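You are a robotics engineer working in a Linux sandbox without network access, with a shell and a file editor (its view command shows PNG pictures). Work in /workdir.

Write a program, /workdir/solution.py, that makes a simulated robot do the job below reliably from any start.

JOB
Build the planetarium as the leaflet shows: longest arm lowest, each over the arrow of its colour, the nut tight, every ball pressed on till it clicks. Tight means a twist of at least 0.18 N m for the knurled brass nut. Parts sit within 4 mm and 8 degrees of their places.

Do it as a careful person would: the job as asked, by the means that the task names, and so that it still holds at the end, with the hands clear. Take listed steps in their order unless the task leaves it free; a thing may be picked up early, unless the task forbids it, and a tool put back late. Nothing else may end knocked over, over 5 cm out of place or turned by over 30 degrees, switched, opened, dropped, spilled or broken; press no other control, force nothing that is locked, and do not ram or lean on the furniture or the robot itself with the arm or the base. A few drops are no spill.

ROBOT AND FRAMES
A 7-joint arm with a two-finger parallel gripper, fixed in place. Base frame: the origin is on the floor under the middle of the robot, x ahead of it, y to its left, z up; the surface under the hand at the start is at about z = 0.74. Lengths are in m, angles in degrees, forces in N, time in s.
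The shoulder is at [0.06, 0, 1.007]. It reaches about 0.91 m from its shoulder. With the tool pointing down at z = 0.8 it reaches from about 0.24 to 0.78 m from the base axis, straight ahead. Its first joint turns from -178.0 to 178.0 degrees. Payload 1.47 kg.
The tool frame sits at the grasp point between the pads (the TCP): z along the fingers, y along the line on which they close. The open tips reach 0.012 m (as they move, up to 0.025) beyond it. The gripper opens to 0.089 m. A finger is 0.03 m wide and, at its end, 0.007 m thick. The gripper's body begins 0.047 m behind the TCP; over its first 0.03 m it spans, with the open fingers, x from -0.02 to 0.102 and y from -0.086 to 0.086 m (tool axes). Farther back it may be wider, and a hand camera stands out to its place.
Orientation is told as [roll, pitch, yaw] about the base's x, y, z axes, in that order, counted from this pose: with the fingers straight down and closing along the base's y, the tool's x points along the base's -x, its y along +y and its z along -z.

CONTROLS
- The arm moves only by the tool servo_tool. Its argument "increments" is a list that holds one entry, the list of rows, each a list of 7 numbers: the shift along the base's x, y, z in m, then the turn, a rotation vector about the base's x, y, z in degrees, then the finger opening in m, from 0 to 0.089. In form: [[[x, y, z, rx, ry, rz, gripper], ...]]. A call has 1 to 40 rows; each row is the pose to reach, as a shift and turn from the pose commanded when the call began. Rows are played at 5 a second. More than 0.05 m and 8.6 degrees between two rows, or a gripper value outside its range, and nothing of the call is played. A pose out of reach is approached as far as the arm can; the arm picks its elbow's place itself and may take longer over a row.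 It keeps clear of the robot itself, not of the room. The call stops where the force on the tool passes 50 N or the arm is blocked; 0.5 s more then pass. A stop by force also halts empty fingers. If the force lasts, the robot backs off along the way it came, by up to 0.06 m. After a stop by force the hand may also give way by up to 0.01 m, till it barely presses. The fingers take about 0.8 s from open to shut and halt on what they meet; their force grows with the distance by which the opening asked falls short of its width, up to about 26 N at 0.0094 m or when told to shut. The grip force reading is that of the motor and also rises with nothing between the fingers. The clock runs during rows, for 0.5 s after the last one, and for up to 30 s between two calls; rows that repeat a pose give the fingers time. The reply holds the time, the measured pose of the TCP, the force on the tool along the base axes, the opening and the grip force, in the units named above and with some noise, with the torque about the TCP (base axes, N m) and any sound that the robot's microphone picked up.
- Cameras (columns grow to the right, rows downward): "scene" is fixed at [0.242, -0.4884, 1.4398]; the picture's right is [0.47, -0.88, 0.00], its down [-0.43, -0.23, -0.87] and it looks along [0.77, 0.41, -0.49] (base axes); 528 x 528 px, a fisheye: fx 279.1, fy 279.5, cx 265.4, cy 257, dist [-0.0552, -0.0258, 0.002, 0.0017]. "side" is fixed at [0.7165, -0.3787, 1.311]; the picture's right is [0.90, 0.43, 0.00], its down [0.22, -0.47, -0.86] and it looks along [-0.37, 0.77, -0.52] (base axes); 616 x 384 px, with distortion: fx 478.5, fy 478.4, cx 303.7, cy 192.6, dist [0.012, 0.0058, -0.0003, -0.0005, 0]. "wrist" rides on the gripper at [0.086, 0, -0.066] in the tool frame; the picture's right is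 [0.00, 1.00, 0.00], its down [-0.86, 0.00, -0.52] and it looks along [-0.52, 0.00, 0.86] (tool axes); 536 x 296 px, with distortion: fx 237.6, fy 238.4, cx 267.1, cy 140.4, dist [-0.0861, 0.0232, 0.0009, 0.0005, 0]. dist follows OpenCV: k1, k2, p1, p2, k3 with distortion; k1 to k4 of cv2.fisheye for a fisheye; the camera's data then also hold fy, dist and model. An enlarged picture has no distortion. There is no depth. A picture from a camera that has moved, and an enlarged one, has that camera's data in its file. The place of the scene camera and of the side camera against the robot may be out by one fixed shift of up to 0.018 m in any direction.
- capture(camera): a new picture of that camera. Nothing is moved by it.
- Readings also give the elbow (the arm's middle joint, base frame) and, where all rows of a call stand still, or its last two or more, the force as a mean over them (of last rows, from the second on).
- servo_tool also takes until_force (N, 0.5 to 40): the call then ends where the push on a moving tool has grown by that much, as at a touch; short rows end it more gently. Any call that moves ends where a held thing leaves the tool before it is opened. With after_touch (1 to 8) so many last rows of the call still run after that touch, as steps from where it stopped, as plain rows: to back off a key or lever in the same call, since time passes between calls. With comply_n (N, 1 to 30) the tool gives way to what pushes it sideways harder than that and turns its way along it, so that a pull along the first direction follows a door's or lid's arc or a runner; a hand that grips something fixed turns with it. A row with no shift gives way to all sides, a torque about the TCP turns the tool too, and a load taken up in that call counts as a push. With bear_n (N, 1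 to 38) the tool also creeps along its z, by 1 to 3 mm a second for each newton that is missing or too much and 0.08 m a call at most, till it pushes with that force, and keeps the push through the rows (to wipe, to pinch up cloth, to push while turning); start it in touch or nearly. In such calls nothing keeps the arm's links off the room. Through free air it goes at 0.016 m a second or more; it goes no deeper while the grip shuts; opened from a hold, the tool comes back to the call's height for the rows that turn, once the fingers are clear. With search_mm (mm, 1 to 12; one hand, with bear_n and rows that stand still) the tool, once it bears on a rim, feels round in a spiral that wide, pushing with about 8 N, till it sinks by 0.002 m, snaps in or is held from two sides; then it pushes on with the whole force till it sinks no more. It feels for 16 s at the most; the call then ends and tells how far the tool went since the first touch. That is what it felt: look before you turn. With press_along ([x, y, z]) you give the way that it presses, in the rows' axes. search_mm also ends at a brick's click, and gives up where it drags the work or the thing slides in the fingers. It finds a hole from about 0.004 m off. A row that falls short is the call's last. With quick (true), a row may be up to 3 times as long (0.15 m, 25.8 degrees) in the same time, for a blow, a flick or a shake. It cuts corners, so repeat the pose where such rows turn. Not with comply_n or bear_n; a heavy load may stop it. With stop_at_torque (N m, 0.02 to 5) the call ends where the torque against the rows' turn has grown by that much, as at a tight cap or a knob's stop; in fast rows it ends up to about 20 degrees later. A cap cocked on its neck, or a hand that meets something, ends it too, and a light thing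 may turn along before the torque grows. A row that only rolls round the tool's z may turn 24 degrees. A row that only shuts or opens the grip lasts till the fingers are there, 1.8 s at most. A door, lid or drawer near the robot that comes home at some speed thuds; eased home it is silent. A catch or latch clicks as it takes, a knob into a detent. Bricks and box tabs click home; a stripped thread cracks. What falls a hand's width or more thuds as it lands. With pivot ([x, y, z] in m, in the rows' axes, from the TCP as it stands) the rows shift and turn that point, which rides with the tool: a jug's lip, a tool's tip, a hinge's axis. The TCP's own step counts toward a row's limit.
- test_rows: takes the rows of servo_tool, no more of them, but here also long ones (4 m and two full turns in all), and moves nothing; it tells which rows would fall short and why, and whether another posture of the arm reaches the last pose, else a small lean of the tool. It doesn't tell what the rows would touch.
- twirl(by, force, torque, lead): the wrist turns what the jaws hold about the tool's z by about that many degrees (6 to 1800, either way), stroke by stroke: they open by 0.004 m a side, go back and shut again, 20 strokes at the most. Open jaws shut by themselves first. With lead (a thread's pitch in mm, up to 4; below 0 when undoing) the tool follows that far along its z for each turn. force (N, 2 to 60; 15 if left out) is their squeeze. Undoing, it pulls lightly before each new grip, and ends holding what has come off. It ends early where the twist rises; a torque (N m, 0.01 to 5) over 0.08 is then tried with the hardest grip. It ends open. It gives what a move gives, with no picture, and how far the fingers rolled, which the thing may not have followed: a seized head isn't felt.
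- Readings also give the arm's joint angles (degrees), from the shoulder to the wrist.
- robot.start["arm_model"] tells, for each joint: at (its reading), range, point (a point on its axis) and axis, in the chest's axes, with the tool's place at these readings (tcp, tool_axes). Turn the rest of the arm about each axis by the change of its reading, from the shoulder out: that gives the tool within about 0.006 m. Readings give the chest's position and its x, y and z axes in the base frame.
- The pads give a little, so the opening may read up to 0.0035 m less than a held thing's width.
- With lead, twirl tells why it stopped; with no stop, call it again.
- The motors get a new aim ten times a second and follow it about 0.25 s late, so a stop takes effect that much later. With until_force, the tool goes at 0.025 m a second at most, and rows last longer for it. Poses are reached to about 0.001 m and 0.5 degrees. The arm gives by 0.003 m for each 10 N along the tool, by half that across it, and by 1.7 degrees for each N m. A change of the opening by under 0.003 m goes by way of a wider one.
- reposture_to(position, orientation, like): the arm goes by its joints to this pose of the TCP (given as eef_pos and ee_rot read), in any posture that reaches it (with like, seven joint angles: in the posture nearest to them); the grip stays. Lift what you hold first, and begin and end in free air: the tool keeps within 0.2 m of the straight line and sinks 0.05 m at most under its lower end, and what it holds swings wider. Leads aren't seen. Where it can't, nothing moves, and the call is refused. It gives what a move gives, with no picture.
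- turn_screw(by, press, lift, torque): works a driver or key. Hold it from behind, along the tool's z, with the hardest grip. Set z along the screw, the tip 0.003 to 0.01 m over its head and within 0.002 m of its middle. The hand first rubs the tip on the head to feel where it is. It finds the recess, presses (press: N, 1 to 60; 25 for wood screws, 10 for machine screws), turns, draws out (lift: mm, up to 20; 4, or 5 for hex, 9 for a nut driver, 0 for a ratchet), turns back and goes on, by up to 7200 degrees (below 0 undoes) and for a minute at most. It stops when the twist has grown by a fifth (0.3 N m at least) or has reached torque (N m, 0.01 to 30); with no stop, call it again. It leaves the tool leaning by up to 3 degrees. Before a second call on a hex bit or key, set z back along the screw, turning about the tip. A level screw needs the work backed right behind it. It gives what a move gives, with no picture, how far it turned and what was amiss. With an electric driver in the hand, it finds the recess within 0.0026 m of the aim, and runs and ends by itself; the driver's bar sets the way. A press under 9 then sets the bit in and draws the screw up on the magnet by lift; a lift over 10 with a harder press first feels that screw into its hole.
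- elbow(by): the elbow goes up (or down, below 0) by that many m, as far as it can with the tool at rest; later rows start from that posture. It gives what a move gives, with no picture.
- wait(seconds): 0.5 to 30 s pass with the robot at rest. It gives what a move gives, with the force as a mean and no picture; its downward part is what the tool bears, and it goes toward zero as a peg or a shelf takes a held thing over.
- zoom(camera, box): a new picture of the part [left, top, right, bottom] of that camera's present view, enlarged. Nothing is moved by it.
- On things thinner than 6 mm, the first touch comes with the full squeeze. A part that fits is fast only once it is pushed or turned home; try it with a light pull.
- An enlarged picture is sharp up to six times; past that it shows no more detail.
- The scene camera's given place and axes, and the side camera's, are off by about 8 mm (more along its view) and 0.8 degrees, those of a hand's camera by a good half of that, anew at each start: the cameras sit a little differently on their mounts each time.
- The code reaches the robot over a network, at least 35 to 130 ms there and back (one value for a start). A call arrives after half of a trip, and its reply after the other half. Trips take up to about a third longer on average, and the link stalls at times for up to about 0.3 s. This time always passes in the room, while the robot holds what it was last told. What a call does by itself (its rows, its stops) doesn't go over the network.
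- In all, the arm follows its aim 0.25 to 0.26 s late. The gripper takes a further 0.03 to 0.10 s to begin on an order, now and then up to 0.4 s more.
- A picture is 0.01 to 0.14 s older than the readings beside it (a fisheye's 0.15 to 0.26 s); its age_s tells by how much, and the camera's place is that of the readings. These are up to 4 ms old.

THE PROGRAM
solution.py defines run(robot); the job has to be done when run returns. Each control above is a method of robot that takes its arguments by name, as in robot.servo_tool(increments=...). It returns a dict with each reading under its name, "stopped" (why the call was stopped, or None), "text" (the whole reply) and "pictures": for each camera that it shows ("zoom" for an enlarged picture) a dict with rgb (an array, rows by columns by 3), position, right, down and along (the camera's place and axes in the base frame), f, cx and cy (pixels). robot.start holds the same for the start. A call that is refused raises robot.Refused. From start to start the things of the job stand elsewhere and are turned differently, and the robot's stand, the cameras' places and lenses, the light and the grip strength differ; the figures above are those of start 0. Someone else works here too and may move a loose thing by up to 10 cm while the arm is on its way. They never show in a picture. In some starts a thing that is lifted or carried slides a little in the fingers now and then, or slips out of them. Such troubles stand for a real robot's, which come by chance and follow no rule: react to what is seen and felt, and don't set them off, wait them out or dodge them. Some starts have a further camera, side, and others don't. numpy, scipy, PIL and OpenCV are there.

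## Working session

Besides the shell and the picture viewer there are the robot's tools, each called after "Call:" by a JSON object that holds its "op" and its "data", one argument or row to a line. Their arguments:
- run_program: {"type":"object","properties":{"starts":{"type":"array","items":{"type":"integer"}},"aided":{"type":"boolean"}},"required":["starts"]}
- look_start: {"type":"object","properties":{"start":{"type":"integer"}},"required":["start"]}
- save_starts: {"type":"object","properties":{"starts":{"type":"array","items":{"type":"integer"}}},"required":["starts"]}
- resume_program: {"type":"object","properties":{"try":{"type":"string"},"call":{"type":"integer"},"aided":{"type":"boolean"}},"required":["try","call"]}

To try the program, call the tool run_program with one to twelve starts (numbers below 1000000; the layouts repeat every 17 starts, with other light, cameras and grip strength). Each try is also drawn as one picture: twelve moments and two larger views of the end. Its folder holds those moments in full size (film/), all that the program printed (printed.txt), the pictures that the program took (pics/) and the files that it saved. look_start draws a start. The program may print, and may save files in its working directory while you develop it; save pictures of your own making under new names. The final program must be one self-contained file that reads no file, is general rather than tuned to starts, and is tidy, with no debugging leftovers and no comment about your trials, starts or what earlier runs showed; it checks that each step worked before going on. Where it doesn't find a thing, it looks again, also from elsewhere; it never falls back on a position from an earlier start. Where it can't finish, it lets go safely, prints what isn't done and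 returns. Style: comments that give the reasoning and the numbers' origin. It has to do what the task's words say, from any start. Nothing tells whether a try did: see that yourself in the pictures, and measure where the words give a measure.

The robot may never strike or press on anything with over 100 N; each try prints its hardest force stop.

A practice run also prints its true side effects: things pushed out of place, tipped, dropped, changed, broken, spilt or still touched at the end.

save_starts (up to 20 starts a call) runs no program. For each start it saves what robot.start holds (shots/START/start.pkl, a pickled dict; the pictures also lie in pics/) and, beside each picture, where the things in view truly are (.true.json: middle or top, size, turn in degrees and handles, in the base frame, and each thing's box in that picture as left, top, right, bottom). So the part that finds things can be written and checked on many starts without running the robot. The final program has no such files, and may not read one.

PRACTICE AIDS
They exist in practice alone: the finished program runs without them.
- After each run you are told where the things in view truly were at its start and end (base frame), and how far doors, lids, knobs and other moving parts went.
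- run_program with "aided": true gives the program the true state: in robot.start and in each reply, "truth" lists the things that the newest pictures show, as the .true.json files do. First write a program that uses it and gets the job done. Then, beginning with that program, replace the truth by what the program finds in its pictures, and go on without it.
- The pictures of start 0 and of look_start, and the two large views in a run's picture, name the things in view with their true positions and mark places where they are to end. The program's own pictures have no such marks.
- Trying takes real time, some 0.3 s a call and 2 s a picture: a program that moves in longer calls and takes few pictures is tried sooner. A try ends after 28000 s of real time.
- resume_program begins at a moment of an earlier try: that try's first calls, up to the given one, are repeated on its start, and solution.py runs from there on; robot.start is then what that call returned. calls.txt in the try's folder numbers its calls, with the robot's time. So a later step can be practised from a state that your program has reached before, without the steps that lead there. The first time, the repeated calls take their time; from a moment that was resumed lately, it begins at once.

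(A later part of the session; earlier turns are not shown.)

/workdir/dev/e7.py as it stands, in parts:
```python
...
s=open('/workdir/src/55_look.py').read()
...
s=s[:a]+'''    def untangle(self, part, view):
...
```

```bash
cd /workdir; n=$(grep -n "plan yellow arm" runs/026_start134/out.txt | head -1 | cut -d: -f1); sed -n "$((n-1)),$((n+400))p" runs/026_start134/out.txt | grep -v "cand\|guess\|parking\|reposture\|lead\|review\|no IK" | cut -c1-165 | head -120
```

```text
[244 404s] confirm yellow arm 0.95 [681.22 192.82 740.14] [ 0.12 -0.16 -0.02] [-0.02  0.04 -0.18]
[244 404s] plan yellow arm True 5.61 2.47 28 42.0 42 [-14.35   0.    27.52] lean 33.0
[247 416s] confirm yellow arm 0.94 [681.03 193.05 739.84] [-0.19  0.23 -0.29] [-0.   -0.    0.04]
[247 416s] confirm yellow arm 0.94 [681.1  192.9  739.98] [ 0.08 -0.15  0.13] [-0.02  0.03 -0.09]
[249 420s]   lower [ 0.52 -0.45 -0.68] [0.41 0.08 0.06]
[252 423s]   at grasp [-0.28 -0.55 -0.28] [-0.3  0.  -0.6]
[253 425s]   shut 28.0 [-0.09  0.27  0.19]
[257 436s] grip yellow arm 0.18 [-14.22   0.11  28.62] [0.03 0.08 0.92] [ 0.01 -0.03 -0.03] 27.6
[257 436s] TROUBLE yellow arm it is not seen in the hand
[261 441s] grip yellow arm 0.16 [-14.16   0.2   28.53] [0.03 0.18 0.81] [ 0.03 -0.02 -0.03] 27.6
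[261 441s] TROUBLE yellow arm it is not seen in the hand
[265 446s] grip yellow arm 0.17 [-14.18   0.23  28.54] [0.03 0.2  0.83] [ 0.06 -0.03 -0.07] 27.6
[265 446s] TROUBLE yellow arm it is not seen in the hand
[267 449s] grip yellow arm 0.17 [-14.18   0.23  28.57] [0.04 0.21 0.85] [ 0.13 -0.03 -0.16] 27.6
[270 487s]   <servo_tool> stopped in row 6: the held thing left the tool; the commanded pose is now the measured one
[270 487s] TROUBLE yellow arm the hand did not get there
[274 493s] untangle yellow arm 1 1.23
[277 502s] untangle yellow arm 2 1.09
[280 512s] untangle yellow arm 3 1.14
[280 512s] plan yellow arm False inf 1.38 12 26.0 42 [-0.    6.   14.92] lean 0.0
[283 525s] confirm yellow arm 0.85 [426.67 254.08 761.65] [-0.05 -0.21  0.13] [-0.03 -0.03  0.02]
[283 525s] confirm yellow arm 0.93 [426.76 254.23 761.63] [ 0.09  0.15 -0.02] [-0.03 -0.   -0.03]
[287 531s]   lower [ 0.5   0.12 -0.07] [ 0.5  -0.12 -0.01]
[290 534s]   at grasp [ 0.3  -0.08  0.13] [ 0.4  0.  -0.2]
[291 535s]   shut 11.9 [-0.1  -0.06  0.  ]
[293 538s] grip yellow arm 0.93 [-0.24  6.27  8.07] [-0.    0.26 -6.91] [-0.03  0.63 -0.38] 11.9
[297 547s]   <servo_tool> stopped in row 3: the force on the tool changed by as much as was asked; the commanded pose now lies on the row's line, as far along as the
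[297 547s]   lower [0.86 0.32 7.93] [0.1 0.  0.2]
[298 548s]   <servo_tool> heard: thud
[302 555s] untangle yellow arm 1 1.33
[305 564s] untangle yellow arm 2 1.33
[308 573s] untangle yellow arm 3 1.25
[308 573s] plan yellow arm False inf 3.46 7 21.0 42 [ 28.84 115.82  14.12] lean 0.0
[311 585s] confirm yellow arm 0.91 [303.17 267.88 758.22] [-0.14 -0.41  0.08] [ 0.02 -0.14 -0.05]
[311 585s] confirm yellow arm 0.91 [303.23 268.1  757.87] [ 0.05  0.22 -0.35] [-0.01  0.07  0.05]
[313 589s]   lower [-0.18  0.24  0.36] [0.2  0.24 0.32]
[313 589s]   at grasp [-0.18  0.24  0.36] [0.2  0.24 0.32]
[314 590s]   shut 6.8 [ 0.02  0.25 -0.18]
[316 594s] grip yellow arm 0.99 [ 28.67 116.09  15.43] [0.09 0.28 0.5 ] [0.38 0.37 0.12] 6.8
[320 604s]   lower [-0.73 -0.3   0.45] [-0.06  0.72  0.91]
[325 612s] untangle yellow arm 1 1.51
[328 620s] untangle yellow arm 2 1.27
[331 629s] untangle yellow arm 3 1.32
[331 629s] plan yellow arm False inf 5.57 7 21.0 42 [ -12.3  -115.7    28.17] lean -33.0
[334 641s] confirm yellow arm 0.96 [385.83 317.26 760.33] [0.21 0.08 0.28] [-0.14  0.06  0.02]
[334 641s] confirm yellow arm 0.92 [385.79 317.24 760.36] [-0.04 -0.02  0.04] [-0.02  0.    0.01]
[337 646s]   lower [ 0.73 -0.62 -0.05] [-0.14  0.02 -0.05]
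[340 649s]   at grasp [ 0.53  0.18 -0.35] [ 0.8 -0.2 -0.4]
[341 650s]   shut 6.6 [-0.1  -0.38  0.25]
[343 654s] grip yellow arm 0.96 [ -12.3  -115.68   26.58] [-0.08  0.07 -0.17] [-0.03 -0.64 -0.07] 6.6
[348 666s]   <servo_tool> stopped in row 8: the force on the tool changed by as much as was asked; the commanded pose now lies on the row's line, as far along as the
[348 666s]   lower [ 0.84 -0.37  2.42] [-0.2  0.4  0.9]
[354 676s] untangle yellow arm 1 1.38
[357 684s] untangle yellow arm 2 1.4
[360 692s] untangle yellow arm 3 1.27
[360 692s] plan yellow arm True 5.92 2.61 28 42.0 42 [-14.4    0.    27.81] lean 33.0
[363 711s] confirm yellow arm 0.96 [394.31 313.22 745.73] [-0.04  0.07 -0.14] [ 0.01  0.01 -0.03]
[363 711s] confirm yellow arm 0.93 [394.35 313.17 745.87] [ 0.04 -0.05  0.14] [-0.   -0.    0.01]
[365 715s]   lower [-0.19 -0.32  0.36] [ 0.09 -0.1   0.07]
[365 715s]   at grasp [-0.19 -0.32  0.36] [ 0.09 -0.1   0.07]
[366 716s]   shut 28.2 [-0.25 -0.14  0.12]
[371 726s] grip yellow arm 0.93 [-14.36   0.08  28.51] [-0.01  0.07  0.2 ] [-0.1   0.2   0.28] 28.2
[372 726s] chart 1.0 [525.94  37.7  740.3 ] [ 0.07  0.08 -0.  ] [ 0.   -0.    0.11]
[373 728s]   over seat [-0.11 -0.08 85.18] 0.31
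[374 732s]   <servo_tool> stopped in row 19: the force on the tool changed by as much as was asked; the commanded pose now lies on the row's line, as far along as th
[374 732s]   lower [ 0.09 -0.18  3.68] [ 0.3 -0.4  0.8]
[377 736s] chart 1.0 [525.79  37.98 740.29] [-0.15  0.28 -0.  ] [ 0.   -0.    0.02]
[378 736s] check yellow arm 0.9 [ 0.    0.05 -0.32] [ 0.07  0.08 -0.13]
[382 741s] confirm orange arm 0.99 [559.97 293.29 746.43] [-1.79  0.54 -0.43] [ 0.13 -0.21 -3.53]
[382 741s] plan orange arm True 3.29 0.0 28 42.0 42 [-0.03  0.   25.97] lean 0.0
[385 756s] confirm orange arm 1.0 [559.83 292.97 746.36] [-0.13 -0.32 -0.07] [0.   0.01 0.03]
[385 756s] confirm orange arm 0.98 [559.93 293.24 746.56] [0.1  0.27 0.19] [ 0.09  0.01 -0.01]
[388 761s]   lower [-1.09  0.12 -0.03] [ 0.1  -0.16 -0.17]
[389 762s]   at grasp [ 0.01 -0.38 -0.13] [ 0.5  0.5 -0.7]
[390 763s]   shut 27.9 [-0.19  0.18  0.08]
[394 774s] grip orange arm 0.91 [ 0.11  0.21 25.43] [-0.07  0.18 -0.41] [ 0.01 -0.1   0.48] 27.9
[395 774s] chart 0.98 [525.89  37.52 740.29] [ 0.1  -0.47 -0.01] [ 0. -0.  0.]
[399 780s]   over seat [-0.02  0.14 72.88] 0.46
[400 784s]   <servo_tool> stopped in row 17: the force on the tool changed by as much as was asked; the commanded pose now lies on the row's line, as far along as th
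[400 784s]   lower [ 0.38 -0.06  4.48] [ 0.5 -0.2  1.3]
[403 788s] chart 0.98 [525.78  37.64 740.29] [-0.11  0.13  0.  ] [0.   0.   0.01]
[404 788s] check orange arm 0.78 [-0.05 -0.02  0.89] [ 0.03 -0.03  0.02]
[409 794s] confirm red arm 0.99 [663.22 480.66 740.15] [-0.18 -0.63  0.05] [0.02 0.13 0.2 ]
[409 794s] plan red arm True 6.41 2.79 28 42.0 42 [-14.38  -0.    27.47] lean 33.0
[412 801s] confirm red arm 0.96 [662.82 480.95 740.03] [-0.4   0.3  -0.12] [-0.04  0.05 -0.04]
[412 801s] confirm red arm 0.99 [663.13 480.71 740.08] [ 0.31 -0.25  0.05] [0.05 0.12 0.03]
[414 805s]   lower [-0.09 -0.61 -0.56] [-0.08  0.04 -0.11]
[415 806s]   at grasp [ 0.21 -0.11 -0.26] [0.1 0.9 0. ]
[416 808s]   shut 28.2 [-0.17 -0.25 -0.02]
[421 821s] grip red arm 0.95 [-14.54   0.28  27.03] [-0.17  0.27  0.08] [-0.03  0.09 -0.15] 28.2
[422 821s] chart 1.0 [525.82  37.48 740.29] [ 0.04 -0.16 -0.  ] [ 0.   -0.   -0.03]
[429 830s]   over seat [ 0.49  0.03 59.63] 0.24
[430 833s]   <servo_tool> stopped in row 15: the force on the tool changed by as much as was asked; the commanded pose now lies on the row's line, as far along as th
[430 833s]   lower [0.69 0.23 3.83] [-2.05 -0.78  7.38]
[433 837s] chart 1.0 [526.01  37.83 740.29] [ 0.18  0.35 -0.  ] [ 0.   -0.    0.01]
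[434 837s] check red arm 0.91 [0.01 0.04 0.54] [-0.07  0.25  0.1 ]
[439 844s] confirm green arm 0.92 [579.11 439.33 746.34] [ 0.35 -0.14 -0.11] [-0.06 -0.04  0.11]
[439 844s] plan green arm True 3.29 0.0 28 42.0 42 [-0.01  0.   25.97] lean 0.0
[442 854s] confirm green arm 0.96 [579.03 438.95 746.17] [-0.08 -0.38 -0.17] [-0.01 -0.24 -0.14]
[442 854s] confirm green arm 0.93 [579.1  439.15 746.17] [0.07 0.21 0.  ] [-0.   -0.19  0.15]
[444 857s]   lower [0.81 0.04 0.66] [ 0.   -0.05 -0.16]
[445 858s]   at grasp [-0.29 -0.16 -0.24] [-0.3  0.1  0. ]
[446 860s]   shut 27.9 [ 0.07 -0.1   0.01]
[450 872s] grip green arm 0.82 [-0.35 -0.24 26.18] [ 0.41 -0.25  0.35] [ 0.11 -0.68  1.07] 27.9
[451 872s] chart 0.99 [526.05  37.69 740.29] [ 0.04 -0.14  0.  ] [ 0.   -0.    0.02]
[452 874s]   over seat [ 0.2  -0.25 48.83] 0.27
[453 877s]   <servo_tool> stopped in row 12: the force on the tool changed by as much as was asked; the commanded pose now lies on the row's line, as far along as th
[453 877s]   lower [0.3  0.05 3.33] [-0.4  0.6  0.9]
[456 881s] chart 0.99 [525.75  37.43 740.28] [-0.29 -0.26 -0.01] [ 0.   -0.    0.01]
[457 881s] check green arm 0.77 [-0.14  0.25  0.16] [ 0.12  1.25 -0.1 ]
[462 888s] confirm white arm 0.88 [347.67 448.08 745.99] [-0.14 -0.13 -0.5 ] [ 0.04 -0.03  0.19]
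[462 888s] plan white arm True 3.08 1.27 28 42.0 42 [-0.    0.   28.84] lean 0.0
[465 896s] confirm white arm 0.98 [347.55 448.63 745.  ] [-0.12  0.55 -0.99] [-0.01 -0.   -0.12]
[465 896s] confirm white arm 0.94 [347.61 448.47 745.03] [ 0.06 -0.16  0.03] [ 0.05 -0.03  0.04]
[468 901s]   lower [0.23 0.87 0.93] [-0.49  0.67  2.84]
[471 904s]   at grasp [-0.07  0.47  0.83] [-1.4  1.8  4.6]
[472 906s]   shut 28.0 [-2.39 -0.34  7.27]
[476 916s] grip white arm 0.89 [ 0.07  0.06 31.63] [0.09 0.08 0.67] [-0.2  -0.08 -3.21] 28.0
[477 916s] chart 0.98 [525.81  37.5  740.28] [0.06 0.06 0.01] [-0.    0.   -0.02]
[484 924s]   over seat [-0.37  0.07 36.38] 0.19
```

```bash
cd /workdir; cat src/60_grasp.py; ls runs/*/log.pkl | cut -d/ -f2 | tr '\n' ' '
```

```text
# ------------------------------------------------------------------ choosing a grip

class Grasp:
    """A tool pose that takes a part where it is so wide, and what speaks against it.
    The fingers come down on it from rise mm higher, and go up as far with it."""

    def __init__(self, cost, tool, width):
        self.cost, self.tool, self.width = cost, tool, width
        self.opening, self.rise = OPEN, 42


def approach(tool, rise, back):
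    """Poses on the way out from a tool pose: straight up, then back along the fingers."""
    path = [shifted(tool, h * Z) for h in np.linspace(0, rise, int(rise / 14) + 2)]
    return path + [shifted(path[-1], -d * tool[:3, 2]) for d in (back / 2, back) if back]


class Planner(Lookout):
    """Chooses grips and the poses in which parts are brought to their places."""

    def seat(self, part):
        """The part's pose in the finished model; for a round part, any turn about z will do."""
        if isinstance(part, Arm):
            return self.chart.pose @ pose(rot(part.arrow * Z), (COLLAR + HUB * part.level) * Z)
        if isinstance(part, Nut):
            return self.chart.pose @ pose(place=(COLLAR + HUB * len(ARMS)) * Z)
        if isinstance(part, Ring):
            return pose(place=self.seat(self.balls["yellow"])[:3, 3] - 1.7 * Z)
        carrier = self.carrier(part)
        T = carrier.pose if carrier.seated else self.seat(carrier)
        return pose(place=apply(T, carrier.pins[part.colour]) + part.depth * Z)

    def rise(self, part):
        """How far over its seat a part is clear of what it goes on."""
        if isinstance(part, Arm):
            return POST_TOP - COLLAR - HUB * part.level
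        return 20 if isinstance(part, Ring) else 8.5 if isinstance(part, Nut) else 6

    def pinch(self, cost, point, R, width, deep, asides, floor, graze):
        """Grips with the tool's axes R that have the point on the pads: deep mm from their
        tips, or less (down to 2) where the tips would come within graze of the ground
        or the floor given, and so many mm aside from their middle line. The best come first."""
        reach = finger_reach(width)
        tips = np.array([(x, side * (width / 2 + y), 0) for x in np.linspace(-16, 16, 5)
                         for y in (0, 5, 10, 14) for side in (-1, 1)])
        points = point + (tips + [[(-aside, 0, deep)] for aside in asides]) @ R.T
        lacks = np.maximum(0, (np.maximum(self.room.ground(points), floor) + graze - points[..., 2]).max(1)) / -R[2, 2]
        found = [Grasp(cost + abs(aside) / 15 + 3 * lack / deep, pose(R, point - R @ (aside, 0, reach - deep + lack)), width)
                 for aside, lack in zip(asides, lacks) if deep - lack >= 2]
        return sorted(found, key=lambda grasp: grasp.cost)

    def clear_of(self, arm, tool, opening):
        """Whether the open hand keeps off an arm's own riser and beam."""
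        rest = [name for name in self.room.things if name != arm.name]
        return self.room.clearance(tool, opening, rest, tips=12)[0] > 0.8

    def grasps(self, part):
        """The ways to take a part as it lies: each of its holds, with either finger
        on either side and the hand leaning one way or the other."""
        found, ball, tipped = [], isinstance(part, Ball), tilt_of(part.pose) > 20
        overturned = tipped and isinstance(part, Arm)
        for cost, point, closing, width, deep in part.holds():
            closing = part.pose[:3, :3] @ closing
            if abs(closing[2]) > 0.5:
                continue
            # On the riser of an upright arm, the tips stay over the beam.
            floor = part.pose[2, 3] + 7.5 if width == RISER and not overturned else 0
            for y in (closing, -closing):
                z = unit(y[2] * y - Z)
                for lean in either_way(10, 20, 30, 40, 48) if ball else either_way(15, 33, 40, 48):
                    R = np.column_stack([np.cross(y, z), y, z]) @ rot(lean * Y)
                    asides = either_way(5, 10, 12.5) if tipped else either_way(5, 10) if lean else (0,)
                    options = self.pinch(cost + abs(lean) / 60 + 3 * abs(y[2]), apply(part.pose, point), R, width, deep,
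                                         asides, floor, part.graze)
                    found += islice((grasp for grasp in options if not overturned or self.clear_of(part, grasp.tool, width + 8)), 1 + ball)
        return found

    def rate(self, tools, width, rise, back, skip, margin=1.5):
        """For tool poses at which the fingers close or open: a cost (infinite where it can't be
        done with that margin, there or on the approach) and the opening to use."""
        room, chain = self.room, self.hand.chain
        paths = [approach(tool, rise, back) for tool in tools]
        joints, ok = chain.solve([path[0] for path in paths])
        over, ok_over = chain.solve([shifted(path[-1], 15 * Z) for path in paths], joints)
        ok &= ok_over
        costs, openings = np.full(len(tools), np.inf), np.zeros(len(tools))
        strain = np.maximum(chain.strain(joints), chain.strain(over))
        for i in np.nonzero(ok)[0]:
            path = paths[i]
            shut = room.clearance(path, width, skip, tips=12, horizon=12).min()
            if shut < margin or room.arm_clearance(joints[i])[0] < 10:
                continue
            for spare in (7, 4):
                wide = min(width + 2 * spare, OPEN)
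                least = min(shut, room.clearance(path, wide, skip, tips=12, horizon=12).min())
                cost = strain[i] + (12 - least) ** 2 / 25 + (7 - spare) / 6
                if least >= margin and cost < costs[i]:
                    costs[i], openings[i] = cost, wide
                if least >= 12:
                    break
        return costs, openings

    def placings(self, part, grip, width):
        """(cost, seat, opening) of the best way to bring a part held like this to its seat."""
        seat = self.seat(part)
        seats = [seat] if isinstance(part, Arm) else [seat @ pose(rot(spin * Z)) for spin in range(0, 360, 15)]
        tools = [T @ inverse(grip) for T in seats]
        lean = np.degrees(np.arcsin(np.clip(tools[0][2, 0], -1, 1)))
        # The nut is turned about the tool's axis, so it has to sit on that axis.
        off_axis = isinstance(part, Nut) and (tools[0][2, 2] > -0.997 or abs(grip[0, 3]) > 2)
        out_of_sight = not -25 < grip[0, 3] < 60 or abs(grip[1, 3]) > 20
        # A plan keeps something in hand, since the grip will come out a little different.
        held = grip is part.grip
        if off_axis or out_of_sight or tools[0][2, 2] > -0.6 + 0.06 * held or abs(tools[0][2, 1]) > 0.3 + 0.06 * held:
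            return np.inf, seat, OPEN
        costs, openings = self.rate(tools, width, self.rise(part) + 4, 24, [part.name], 0.3 if held else 2.5)
        if isinstance(part, Ball):
            # The camera sees the stub under a ball only if the hand leans to its side.
            costs += max(0, lean + 20) / 8 + max(0, -30 - lean) / 15
            hovering = [approach(tool, self.rise(part) + 4, 24)[-1] for tool in tools]
            costs += 4 * self.hidden(hovering, [apply(T, grip[:3, 3]) for T in hovering], part.radius + 6, [part.name])
            costs += 3 * self.hidden(hovering, [seat[:3, 3] - part.depth * Z] * len(tools), 8, [part.name, self.carrier(part).name])
        else:
            # A flat part's place in the hand is best seen from above, and an arm
            # held by its beam pivots if the hub catches on the post.
            costs += max(0, -lean) / 6 + 7 * (width < 20) + 7 * (width == RISER)
        best = costs.argmin()
        return costs[best], seats[best], openings[best]

    def picks(self, part):
        """The grips for which the hand has room where the part lies, the best first."""
        options = self.grasps(part)
        for width in {grasp.width for grasp in options}:
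            group = [grasp for grasp in options if grasp.width == width]
            costs, openings = self.rate([grasp.tool for grasp in group], width, 6, 0, [part.name])
            for grasp, cost, opening in zip(group, costs, openings):
                grasp.cost, grasp.opening = grasp.cost + cost, opening
        options = [grasp for grasp in options if np.isfinite(grasp.cost) and (
            not isinstance(part, Arm) or self.clear_of(part, grasp.tool, grasp.opening))]
        for grasp in options:
            load = moved(inverse(grasp.tool) @ part.pose, part.beads)
            rooms = self.room.clearance([shifted(grasp.tool, up * Z) for up in (6, 18, 30, 42, 65, 90)],
                                        grasp.opening, [part.name], load, 12, 12)
            least = rooms[1:].min()
            grasp.rise = 42 if least > min(rooms[0], 3) else 6
            grasp.cost += (12 - max(least, 0)) ** 2 / 40
        return sorted(options, key=lambda grasp: grasp.cost)

    def passable(self, part, grasp):
        """Whether the open hand has a way to the grip, and a way from it with the part."""
        room, T, hover = self.room, part.pose, shifted(grasp.tool, grasp.rise * Z)
        if not self.hand.chain.solve(hover)[1][0] or room.way_out(hover, grasp.opening, None) is None:
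            return False
        part.pose = None
        way = room.way_out(hover, grasp.width, moved(inverse(grasp.tool) @ T, part.beads))
        part.pose = T
        return way is not None

    def plan(self, part, picks):
        """The cheapest grip that serves both to take the part and to seat it, and its cost."""
        best, known, blocked = (np.inf, None), {}, 0
        for grasp in picks:
            if grasp.cost >= best[0] or blocked > 8:
                break
            grip = inverse(grasp.tool) @ part.pose
            # Grips that differ only by a turn about a round part's axis are seated alike.
            key = id(grasp) if isinstance(part, Arm) else (*np.round(grip[:3, 2] * 12), round(grip[0, 3] / 4))
            if key not in known:
                known[key] = self.placings(part, grip, grasp.width)[0]
            if grasp.cost + known[key] < best[0]:
                if self.passable(part, grasp):
                    best = grasp.cost + known[key], grasp
                else:
                    blocked += 1
        return best

    def fenced_in(self, part):
        """Whether the parts that are fitted before it will leave the hand little room to take it."""
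        earlier = {other: other.pose for other in self.parts[:self.parts.index(part)]}
        for other in earlier:
            other.pose = self.seat(other)
        model = np.vstack([other.spheres() for other in earlier])
        nearest = norm(part.spheres()[:, None, :2] - model[:, :2]).min()
        fenced = nearest < 110 and not any(grasp.cost < 4 and grasp.rise > 6 for grasp in self.picks(part))
        log("fenced", part.name, nearest, fenced)
        for other, T in earlier.items():
            other.pose = T
        return fenced

    def any_grip(self, part, picks):
        """The best grip for moving the part; if it is not upright, one in which a lean rights it most."""
        up = part.pose[:3, 2]
        picks = sorted(picks, key=lambda g: g.cost + angle_between(g.tool[:3, 2], -up) / 5 + 8 * abs(g.tool[:3, 1] @ up))
        return next((grasp for grasp in picks[:25] if self.passable(part, grasp)), None)

    def rests(self, part, width, spot):
        """(cost, pose) for ways to let go of the held part at a spot, the best upright.
        One that can't be righted in this grip is brought nearer to it."""
        found = []
        upright = np.degrees(np.arctan2(part.grip[0, 2], -part.grip[2, 2]))
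        for lean in [upright] if abs(upright) < 35 else [*range(-50, 51, 10)] + [upright] * int(abs(upright) < 52):
            R = pointing_down(0, lean) @ part.grip[:3, :3]
            if tilt_of(R) < 9:
                R = swing(R[:, 2], Z) @ R
            # It falls the rest of the way if the fingertips are lower than it is.
            tips = corners(-16, 16, -width / 2 - 7, width / 2 + 7, 0, finger_reach(width))
            height = max(part.height(R), -(apply(inverse(part.grip), tips) @ R[2]).min())
            fall = (height - part.height(R)) / 4
            # A ball that is neither upright nor on its side would topple when let go.
            if isinstance(part, Ball) and tilt_of(R) > 1:
                fall = height - part.radius
            found += [(tilt_of(R) / part.slant + fall, pose(rot(yaw * Z) @ R, spot + height * Z)) for yaw in range(0, 360, 30)]
        least = min(cost for cost, _ in found)
        return [(cost - least, T) for cost, T in found]

    def parking(self, part, width):
        """The pose at which to set the held part down for a better grip, and the opening there."""
        room = self.room
        spheres = np.vstack([room.spheres()] + [moved(self.seat(arm), arm.beads) for arm in self.arms.values()])
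        free = np.array([(norm(spheres[:, :2] - spot[:2]) - spheres[:, 3]).min() for spot in self.spots])
        out = norm((self.spots - self.hand.chain.shoulder)[:, :2])
        costs = (np.abs(out - 500) / 100) ** 2 + np.maximum(0, 110 - free) / 25 + norm(self.spots - self.hand.pose[:3, 3]) / 250
        best, weighed = (np.inf, None, None), 0
        while costs.min() < best[0] - 3 and weighed < 10:
            spot, spot_cost = self.spots[costs.argmin()], costs.min()
            costs[norm(self.spots - spot) < 40] = np.inf
            rests = [(cost, T) for cost, T in self.rests(part, width, spot) if self.level(moved(T, part.beads), spot)]
            if not rests:
                continue
            weighed += best[1] is not None
            tools = [T @ inverse(part.grip) for _, T in rests]
            rated, openings = self.rate(tools, width, 27, 0, [])
            rated += np.where(room.clearance(tools, width, horizon=1) < -1, np.inf, [cost for cost, _ in rests])
            # Which grips the wrist can then reach depends on an arm's turn, so turns well apart are weighed.
            turns, worst = (4, 18) if isinstance(part, Arm) else (2, 12)
            for _ in range(turns):
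                i = rated.argmin()
                if spot_cost + rated[i] >= best[0] - 3:
                    break
                part.pose = rest = rests[i][1]
                # How an arm or a nut that is let go aslant will lie can't be foreseen.
                steady = isinstance(part, Ball) or tilt_of(rest) < 1
                total = spot_cost + rated[i] + (min(self.plan(part, self.picks(part))[0], worst) if steady else 0)
                part.pose, weighed = None, weighed + 1
                log("parking", spot, spot_cost, rated[i], total, tilt_of(rest), bearing(rest[:3, 0]))
                if total < best[0]:
                    best = total, rest, openings[i]
                rated[[apart(T, rest)[1] < 70 for _, T in rests]] = np.inf
        return best[1:]

    def level(self, spheres, spot):
        """Whether spheres lie over free table or tray of the spot's height."""
        middle = spheres[:, :2].mean(0)
        reach = norm(spheres[:, :2] - middle).max() + 50
        others, spots = (near[norm(near[:, :2] - middle) < reach] for near in (self.room.spheres(), self.spots))
        return ((self.room.ground(spheres[:, :3] + circle(10, n=4)[:, None]) == spot[2]).all()
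                and norm(spheres[:, None, :2] - spots[:, :2]).min(1).max() < 35
                and (norm(spheres[:, None, :3] - others[:, :3]) - others[:, 3] - spheres[:, 3:] > 12).all())
004_start8 005_start8 006_start8 007_start8 008_start8 009_start10 010_start25 010_start30 011_start42 011_start47 012_start17 012_start18 012_start19 012_start20 012_start21 012_start22 012_start23 012_start24 012_start26 013_start17 013_start18 013_start23 014_start23 015_start19 015_start20 015_start21 015_start22 015_start24 015_start25 015_start27 016_start18 017_start18 018_start28 018_start64 019_start28 019_start32 019_start33 019_start64 020_start31 022_start44 022_start45 022_start81 023_start103 024_start108 024_start115 025_start130 027_start130 
```

```bash
cd /workdir/dev; cat > t13.py <<'EOF'
import glob,re,os,collections,numpy as np
S=collections.defaultdict(list)
V=lambda s:np.array(s.split(),float)
for run in sorted(glob.glob('/workdir/runs/02[3-9]_start*')+glob.glob('/workdir/runs/03*_start*')):
    if not os.path.exists(run+'/out.txt'): continue
    L=open(run+'/out.txt').read().split('\n'); table=740.2
    for i,l in enumerate(L):
        m=re.match(r'.*calibrated [\d.]+ \[(.*?)\]',l)
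        if m: table=V(m[1])[2]
        m=re.match(r'\[\d+ \d+s\] confirm (.*?) [\d.]+ \[(.*?)\]',l)
        if m: name,z=m[1],V(m[2])[2]-table
        m=re.match(r'.*at grasp \[(.*?)\] \[(.*?)\]',l)
        if m: err=V(m[1])
        m=re.match(r'.*  shut ([\d.]+) \[(.*?)\]',l)
        if m: S[name].append((z,V(m[2])[2],err[2],run[-12:].replace('_start','-')))
for n,Q in S.items():
    if 'arm' in n or n=='nut':
        Q=[q for q in Q if q[0]<9]; d=np.array([q[0]-6*(q[0]>3) for q in Q])
        print(n,len(Q),np.quantile(d,[0,.1,.5,.9,1]).round(2),[(round(a,1),q[1],q[3]) for a,q in zip(d,Q) if q[1]>1.5])
    else: print(n,len(Q),[(round(q[0],1),q[1],q[3]) for q in Q if q[1]>1.5])
EOF
python3 t13.py | sed 's/np.float64//g' | cut -c1-420; cd ..; grep -h TROUBLE runs/02[456]_*/out.txt | sed 's/.*TROUBLE //' | sort | uniq -c | sort -rn
```

```text
orange arm 52 [-0.96 -0.63 -0.25  0.17  0.82] []
blue planet 47 []
yellow planet 51 [((25.2), (2.4), '025-126'), ((25.0), (1.63), '026-138')]
blue arm 115 [-1.07 -0.72 -0.25  0.14  2.55] []
teal arm 48 [-1.14 -0.58 -0.07  0.5   0.7 ] [((0.5), (1.8), '024-114')]
yellow arm 49 [-1.15 -0.86 -0.28  0.21  0.83] [((-0.9), (1.83), '024-116')]
red arm 46 [-0.94 -0.64 -0.22  0.26  0.65] [((-0.1), (1.77), '023-106'), ((-0.7), (1.75), '025-123'), ((0.1), (1.95), '026-135'), ((-0.4), (1.66), '026-140')]
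green arm 49 [-1.23 -0.73 -0.24 -0.01  0.28] []
white arm 47 [-1.55 -0.75 -0.22  0.11  0.36] [((0.4), (6.12), '023-100'), ((0.0), (1.68), '023-102'), ((-0.3), (4.24), '024-117'), ((-0.1), (4.53), '024-118'), ((-0.4), (2.02), '024-119'), ((-1.3), (7.27), '026-134'), ((-0.5), (3.23), '026-135'), ((0.1), (2.1), '026-136'), ((-0.7), (5.22), '026-137')]
brown arm 45 [-1.27 -0.83 -0.5  -0.06  0.36] []
nut 54 [0.45 0.85 1.21 1.82 1.97] [((1.0), (1.84), '024-103'), ((1.1), (1.82), '025-123'), ((0.9), (1.71), '026-140')]
sun 49 []
red planet 47 [((11.2), (3.35), '023-102'), ((11.2), (9.81), '023-106')]
green planet 43 [((13.4), (3.4), '024-119')]
white planet 44 [((19.1), (1.78), '023-101'), ((19.4), (1.96), '024-118'), ((18.7), (1.95), '026-135')]
brown planet 44 [((9.7), (9.34), '024-118')]
moon 63 [((6.1), (1.78), '023-111'), ((8.0), (6.47), '026-140')]
teal planet 44 [((15.8), (1.72), '023-106')]
orange planet 45 []
ring 41 []
     12 blue arm no grip was found that could seat it
      6 sun there is no room for the fingers round it
      6 sun the fingers met something on the way down
      6 moon it did not click
      3 yellow planet it did not click
      3 yellow arm it is not seen in the hand
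      3 green arm it is no longer there
      3 blue arm it stuck on the post
      2 yellow planet it is no longer there
      2 white arm it was not found
      2 white arm it is no longer there
      2 green arm it was not found
      1 yellow arm the hand did not get there
      1 white arm it stuck on the post
      1 white arm it did not come up
      1 teal arm the hand did not get there
      1 teal arm it slipped out of the fingers
      1 sun it is no longer there
      1 red planet it is no longer there
      1 orange arm it was not found
      1 orange arm it did not come up
      1 nut the hand did not get there
      1 nut it did not come up
      1 green arm the fingers did not close on it
      1 brown arm it is no longer there
      1 blue planet it was not seen which way its stub points
```

```bash
cd /workdir; f() { n=$(grep -n "TROUBLE $2" runs/$1/out.txt | head -1 | cut -d: -f1); sed -n "$((n-$3)),$((n+$4))p" runs/$1/out.txt | grep -v "cand\|guess\|parking\|reposture\|lead\|no IK" | cut -c1-150; echo; }; f 026_start131 "blue planet" 16 10; f 026_start132 "green arm" 10 3; f 026_start139 "yellow planet" 10 60; f 026_start134 "white arm" 16 12
```

```text
[594 1108s] chart 0.99 [580.52  64.47 740.23] [-0.11 -0.02 -0.  ] [ 0. -0. -0.]
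[595 1108s] check moon 0.96 [ 0.18 -0.21  0.48] [ 0.1  -0.15  0.  ]
[599 1115s] review ['orange planet']
[600 1115s] confirm blue planet 0.94 [ 392.59 -313.29  758.88] [-0.29  0.05 -1.08] [ 0. -0.  0.]
[603 1119s] orient blue planet 0.91 spare -3.63 tilt 64.65 151.39 evidence 13.52
[606 1124s] orient blue planet 0.91 spare -3.65 tilt 62.44 152.54 evidence 8.49
[609 1128s] orient blue planet 0.85 spare -3.73 tilt 29.25 73.71 evidence 5.12
[612 1137s] orient blue planet 0.8 spare -3.78 tilt 29.25 73.71 evidence 6.85
[615 1143s] orient blue planet 0.73 spare -3.78 tilt 13.4 -47.95 evidence 5.98
[618 1149s] orient blue planet 0.66 spare -3.78 tilt 64.65 151.39 evidence 6.14
[618 1149s] TROUBLE blue planet it was not seen which way its stub points
[622 1156s] review ['orange planet']
[623 1156s] confirm blue planet 0.95 [ 392.71 -313.37  758.41] [-0.2  -0.26  0.39] [-0.01  0.01  0.  ]
[626 1161s] orient blue planet 0.99 spare -3.79 tilt 66.0 153.17 evidence 11.23
[629 1168s] orient blue planet 0.79 spare -3.72 tilt 66.0 153.17 evidence 5.69
[632 1173s] orient blue planet 0.79 spare -3.75 tilt 66.0 153.17 evidence 12.35

[240 451s] review []
[241 451s] confirm green arm 0.72 [782.02 512.34 739.58] [ 0.62  0.16 -0.31] [ 0.07 -0.09 -0.19]
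[241 451s] plan green arm False 16.89 2.55 7 21.0 42 [37.87 46.99 71.79] lean 33.0
[244 458s] confirm green arm 0.95 [782.12 511.99 739.31] [ 0.1  -0.35 -0.27] [ 0.04 -0.11  0.26]
[244 458s] confirm green arm 0.82 [782.19 511.99 739.47] [0.07 0.   0.16] [-0.16 -0.06 -0.05]
[246 462s]   lower [-0.27  0.64 -0.53] [ 0.13 -0.16  0.09]
[249 465s]   at grasp [0.63 0.44 0.47] [-0.7 -0.2 -0.1]
[250 467s]   shut 0.1 [-0.19  0.01 -0.12]
[252 470s] TROUBLE green arm the fingers did not close on it
[256 476s] review ['green arm']
[256 476s] found green arm [792.41 589.66 739.85] -158.11 0.78

[588 1097s] found orange planet [ 609.62 -291.24  760.49] -0.0 0.54
[589 1097s] confirm yellow planet 0.49 [ 514.4  -488.19  756.76] [ 1.39  0.31 -1.22] [-0. -0. -0.]
[589 1097s] confirm yellow planet 1.0 [ 512.97 -489.01  759.89] [-0.04 -0.5   1.91] [ 0. -0.  0.]
[592 1102s] orient yellow planet 0.89 spare -0.45 tilt 2.37 101.63 evidence 70.88
[592 1102s] plan yellow planet True 0.47 0.47 37.0 51.0 42 [-1.06  0.   11.71] lean -20.0
[595 1117s] confirm yellow planet 0.74 [ 516.17 -485.26  756.56] [ 3.17  3.82 -2.53] [-0.03  0.03  0.  ]
[595 1117s] confirm yellow planet 0.34 [ 514.98 -486.49  757.44] [-1.19 -1.23  0.88] [-0.03  0.01  0.  ]
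[595 1117s] TROUBLE yellow planet it is no longer there
[599 1123s] review []
[600 1123s] confirm yellow planet 0.42 [ 514.63 -488.96  755.61] [-1.54 -3.7  -0.95] [-0. -0. -0.]
[600 1123s] confirm yellow planet 1.0 [ 512.98 -488.99  759.58] [-3.19 -3.73  3.02] [-0. -0.  0.]
[603 1127s] orient yellow planet 0.9 spare -0.45 tilt 0.71 69.17 evidence 83.28
[603 1127s] plan yellow planet True 0.47 0.47 37.0 51.0 42 [-1.06  0.   11.71] lean -20.0
[606 1140s] confirm yellow planet 0.74 [ 516.23 -485.11  756.72] [ 3.31  3.79 -2.36] [-0.04  0.02  0.  ]
[606 1140s] confirm yellow planet 0.48 [ 514.58 -486.65  757.81] [-1.65 -1.54  1.1 ] [0.   0.01 0.  ]
[606 1140s] TROUBLE yellow planet it is no longer there
[610 1146s] review []
[611 1146s] confirm yellow planet 0.42 [ 514.85 -487.77  755.8 ] [-1.38 -2.66 -0.92] [-0. -0.  0.]
[611 1146s] confirm yellow planet 1.0 [ 512.89 -489.18  759.6 ] [-3.34 -4.07  2.88] [-0.  0. -0.]
[614 1150s] orient yellow planet 0.86 spare -0.02 tilt 1.89 16.65 evidence 78.41
[614 1150s] plan yellow planet True 0.33 0.33 37.0 51.0 42 [-1.06  0.   11.26] lean -20.0
[617 1161s] confirm yellow planet 0.73 [ 515.95 -485.29  756.54] [ 3.13  3.85 -2.97] [-0.03  0.03  0.  ]
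[617 1161s] confirm yellow planet 0.52 [ 514.25 -486.83  757.65] [-1.71 -1.54  1.11] [ 0.03 -0.04  0.  ]
[619 1165s]   lower [-0.22  0.06 -0.47] [ 0.03  0.12 -0.12]
[619 1165s]   at grasp [-0.22  0.06 -0.47] [ 0.03  0.12 -0.12]
[620 1166s]   shut 36.4 [-0.04  0.17  0.99]
[624 1175s] stub in hand 0.89 20.75
[624 1175s] grip yellow planet 0.54 [-1.37 -0.03 10.62] [ 0.06 -0.03 -1.22] [-0.27 -0.91  0.1 ] 36.4
[625 1175s] chart 0.98 [511.16 -18.91 740.25] [ 0.23  0.19 -0.01] [ 0.   -0.    0.03]
[626 1175s] arm yellow arm 0.97 [-0.25  0.   -0.12] [-0.14 -0.12  0.56] pin [-1.2  -0.71  0.12]
[627 1179s]   over seat [0.25 0.04 9.73] 0.24
[628 1181s]   <servo_tool> stopped in row 10: the force on the tool changed by as much as was asked; the commanded pose now lies on the row's line, as
[628 1181s]   lower [ 0.55  0.24 12.33] [-0.2 -0.6  0.5]
[629 1184s]   rubbed [-0.47 -0.1  -0.12] [-0.1 -0.6  2.8]
[630 1186s]   rubbed [-1.55  1.21 -0.13] [1.4 0.5 3. ]
[631 1188s]   rubbed [-1.81 -0.99 -1.45] [-3.3  1.6  3.6]
[632 1191s]   rubbed [ 1.91 -0.67 -2.01] [-4.2  1.7  3.5]
[633 1192s] TROUBLE yellow planet it did not click
[635 1194s] stub in hand 5.99 21.9
[635 1194s] grip yellow planet 0.56 [-1.37  0.01 10.57] [ 0.01  0.04 -0.05] [ 0.01 -6.11  0.02] 35.7
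[639 1208s]   <servo_tool> stopped in row 5: the force on the tool changed by as much as was asked; the commanded pose now lies on the row's line, as 
[639 1208s]   lower [ 3.55 -1.61  2.07] [-0.2  0.7 -0.6]
[644 1215s] chart 1.0 [510.8  -19.   740.25] [-0.36 -0.09  0.  ] [ 0.   -0.   -0.06]
[644 1215s] review []
[645 1215s] confirm yellow planet 0.98 [527.7  204.76 765.85] [1.16 0.52 1.26] [ 0.    0.01 -0.  ]
[648 1218s] orient yellow planet 0.89 spare -0.33 tilt 0.71 69.17 evidence 119.73
[648 1218s] plan yellow planet True 0.43 0.43 37.0 51.0 42 [-1.06 -0.   11.58] lean -20.0
[651 1231s] confirm yellow planet 0.9 [527.23 204.5  764.97] [-0.46 -0.2  -0.24] [0.02 0.03 0.  ]
[651 1231s] confirm yellow planet 0.94 [527.58 204.73 765.22] [0.35 0.23 0.25] [ 0.02 -0.04  0.  ]
[653 1234s]   lower [-0.57  0.1   0.06] [-0.31  0.22  0.04]
[654 1235s]   at grasp [-0.27  0.2   0.26] [-1.1  0.1  0.8]
[655 1237s]   shut 36.7 [-0.01 -0.1   0.01]
[659 1244s] stub in hand 1.81 22.86
[659 1244s] grip yellow planet 0.84 [-0.82  0.28 11.28] [ 0.06  0.28 -0.38] [ 1.81  0.05 -0.67] 36.7
[660 1244s] chart 0.98 [511.03 -19.13 740.24] [ 0.23 -0.13 -0.  ] [ 0.   -0.    0.02]
[661 1244s] arm yellow arm 0.97 [-0.04  0.01 -0.1 ] [-0.13  0.07  0.1 ] pin [-0.39 -0.04 -0.24]
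[667 1252s]   over seat [ 0.03 -0.07  9.5 ] 0.44
[668 1256s]   <servo_tool> heard: snap stopped in row 15: the force on the tool changed by as much as was asked; the commanded pose now lies on the ro
[668 1256s]   lower [0.43 0.23 7.3 ] [-0.2 -0.5  0. ]
[671 1259s] chart 0.99 [510.78 -19.14 740.25] [-0.25 -0.01  0.  ] [ 0. -0. -0.]
[672 1259s] check yellow planet 0.95 [-0.27  0.04  0.28] [ 0.24  0.12 -0.  ]
[676 1265s] review []
[677 1265s] confirm orange planet 0.94 [ 608.87 -291.84  761.83] [-0.75 -0.6   1.34] [ 0.  0. -0.]
[680 1269s] orient orange planet 0.93 spare -0.41 tilt 0.61 -22.01 evidence 2.54
[680 1269s] plan orange planet True 0.33 0.33 38 52.0 42 [ 0.    0.   14.08] lean -20.0

[472 906s]   shut 28.0 [-2.39 -0.34  7.27]
[476 916s] grip white arm 0.89 [ 0.07  0.06 31.63] [0.09 0.08 0.67] [-0.2  -0.08 -3.21] 28.0
[477 916s] chart 0.98 [525.81  37.5  740.28] [0.06 0.06 0.01] [-0.    0.   -0.02]
[484 924s]   over seat [-0.37  0.07 36.38] 0.19
[485 926s]   <servo_tool> stopped in row 7: the force on the tool changed by as much as was asked; the commanded pose now lies on the row's line, as f
[485 926s]   lower [ 0.23 -0.03 22.18] [-0.2 -0.6  0.7]
[486 928s]   rubbed [-0.7  -0.58 -0.7 ] [-3.8 -1.9  4.1]
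[487 930s]   rubbed [-0.18  0.14  0.1 ] [ 0.6 -2.6  0.8]
[488 933s]   rubbed [-0.48 -0.47 -0.4 ] [-1.8 -1.8  1.7]
[489 935s]   rubbed [-0.72 -0.56 -0.9 ] [-6.6 -2.4  3.9]
[491 937s]   <servo_tool> stopped in row 3: the force on the tool changed by as much as was asked; the commanded pose now lies on the row's line, as f
[491 937s]   lower [ 0.3   0.4  20.98] [-0.7 -0.7  0.4]
[492 940s]   rubbed [-0.44 -0.34 -5.9 ] [-2.8 -2.1  0.2]
[494 942s]   <servo_tool> stopped in row 2: the force on the tool changed by as much as was asked; the commanded pose now lies on the row's line, as f
[494 942s]   lower [-0.1  -0.3  13.98] [ 0.2 -0.4 -1.2]
[495 944s] TROUBLE white arm it stuck on the post
[499 948s] grip white arm 0.69 [ 0.1   0.07 30.45] [ 0.03  0.02 -1.19] [ 0.16 -0.77 -0.36] 28.0
[500 948s] chart 0.98 [526.17  37.62 740.28] [ 0.36  0.13 -0.  ] [-0.    0.    0.01]
[503 952s]   over seat [-0.14  0.06 37.58] 0.25
[504 954s]   <servo_tool> stopped in row 8: the force on the tool changed by as much as was asked; the commanded pose now lies on the row's line, as f
[504 954s]   lower [-0.94 -0.54 13.28] [ 1.3  0.2 -4.5]
[505 957s]   rubbed [ 0.03 -0.13 -0.8 ] [-3.3 -2.3  3. ]
[506 959s]   rubbed [ 0.01 -0.26 -1.7 ] [-1.3 -1.6  1.3]
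[507 962s]   rubbed [-0.03 -0.33 -3.  ] [ 1.4 -0.6  2.2]
[509 964s]   <servo_tool> stopped in row 4: the force on the tool changed by as much as was asked; the commanded pose now lies on the row's line, as f
[509 964s]   lower [0.3  0.3  3.08] [ 0.1 -0.5  1.3]
[512 968s] chart 0.99 [525.89  37.74 740.29] [-0.28  0.11  0.  ] [-0.    0.    0.06]
[513 968s] check white arm 0.97 [0.11 0.07 0.66] [0.34 0.26 0.46]
```

```bash
cd /workdir; ls; wc -l src/*.py; cat build.py
```

```text
build.py
dev
pics
runs
shots
solution.py
src
src_022
src_023
src_024
src_026
start0
v
     7 src/00_head.py
   133 src/10_geometry.py
   272 src/15_parts.py
   211 src/20_robot.py
   224 src/30_room.py
   299 src/40_camera.py
   168 src/45_map.py
    83 src/47_tumble.py
   267 src/50_survey.py
   320 src/55_look.py
   260 src/60_grasp.py
   370 src/70_job.py
    15 src/90_run.py
  2629 total
#!/usr/bin/env python3
"""build.py [final] [resume=state.pkl] [tail=file.py]"""
import glob,sys,ast,re
opt=dict((a.split('=')+[1])[:2] for a in sys.argv[1:])
src=''.join(open(f).read() for f in sorted(glob.glob('/workdir/src/*.py')))
if 'final' in opt:
    lines=src.split('\n'); drop=set()
    for n in ast.walk(ast.parse(src)):
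        if isinstance(n,ast.Expr) and isinstance(n.value,ast.Call) and getattr(n.value.func,'id','') in('log','checkpoint','keep'):
            drop|=set(range(n.lineno-1,n.end_lineno))
    src='\n'.join(l for i,l in enumerate(lines) if i not in drop)
    src=re.sub(r'\n{4,}','\n\n\n',src).rstrip()+'\n'
else:
    r=sorted(glob.glob('/workdir/runs/'+opt['resume']))[0] if 'resume' in opt else None
    src+='\nRESUME=%r\n'%r+'def resume(job): job.finish()\n'
    if 'tail' in opt: src+=open(opt['tail']).read()
    src+=open('/workdir/dev/harness.py').read()
    open('/workdir/dev/sol.py','w').write(src)
    if r: print(r)
compile(src,'solution.py','exec')
if 'offline' not in opt: open('/workdir/solution.py','w').write(src)
```

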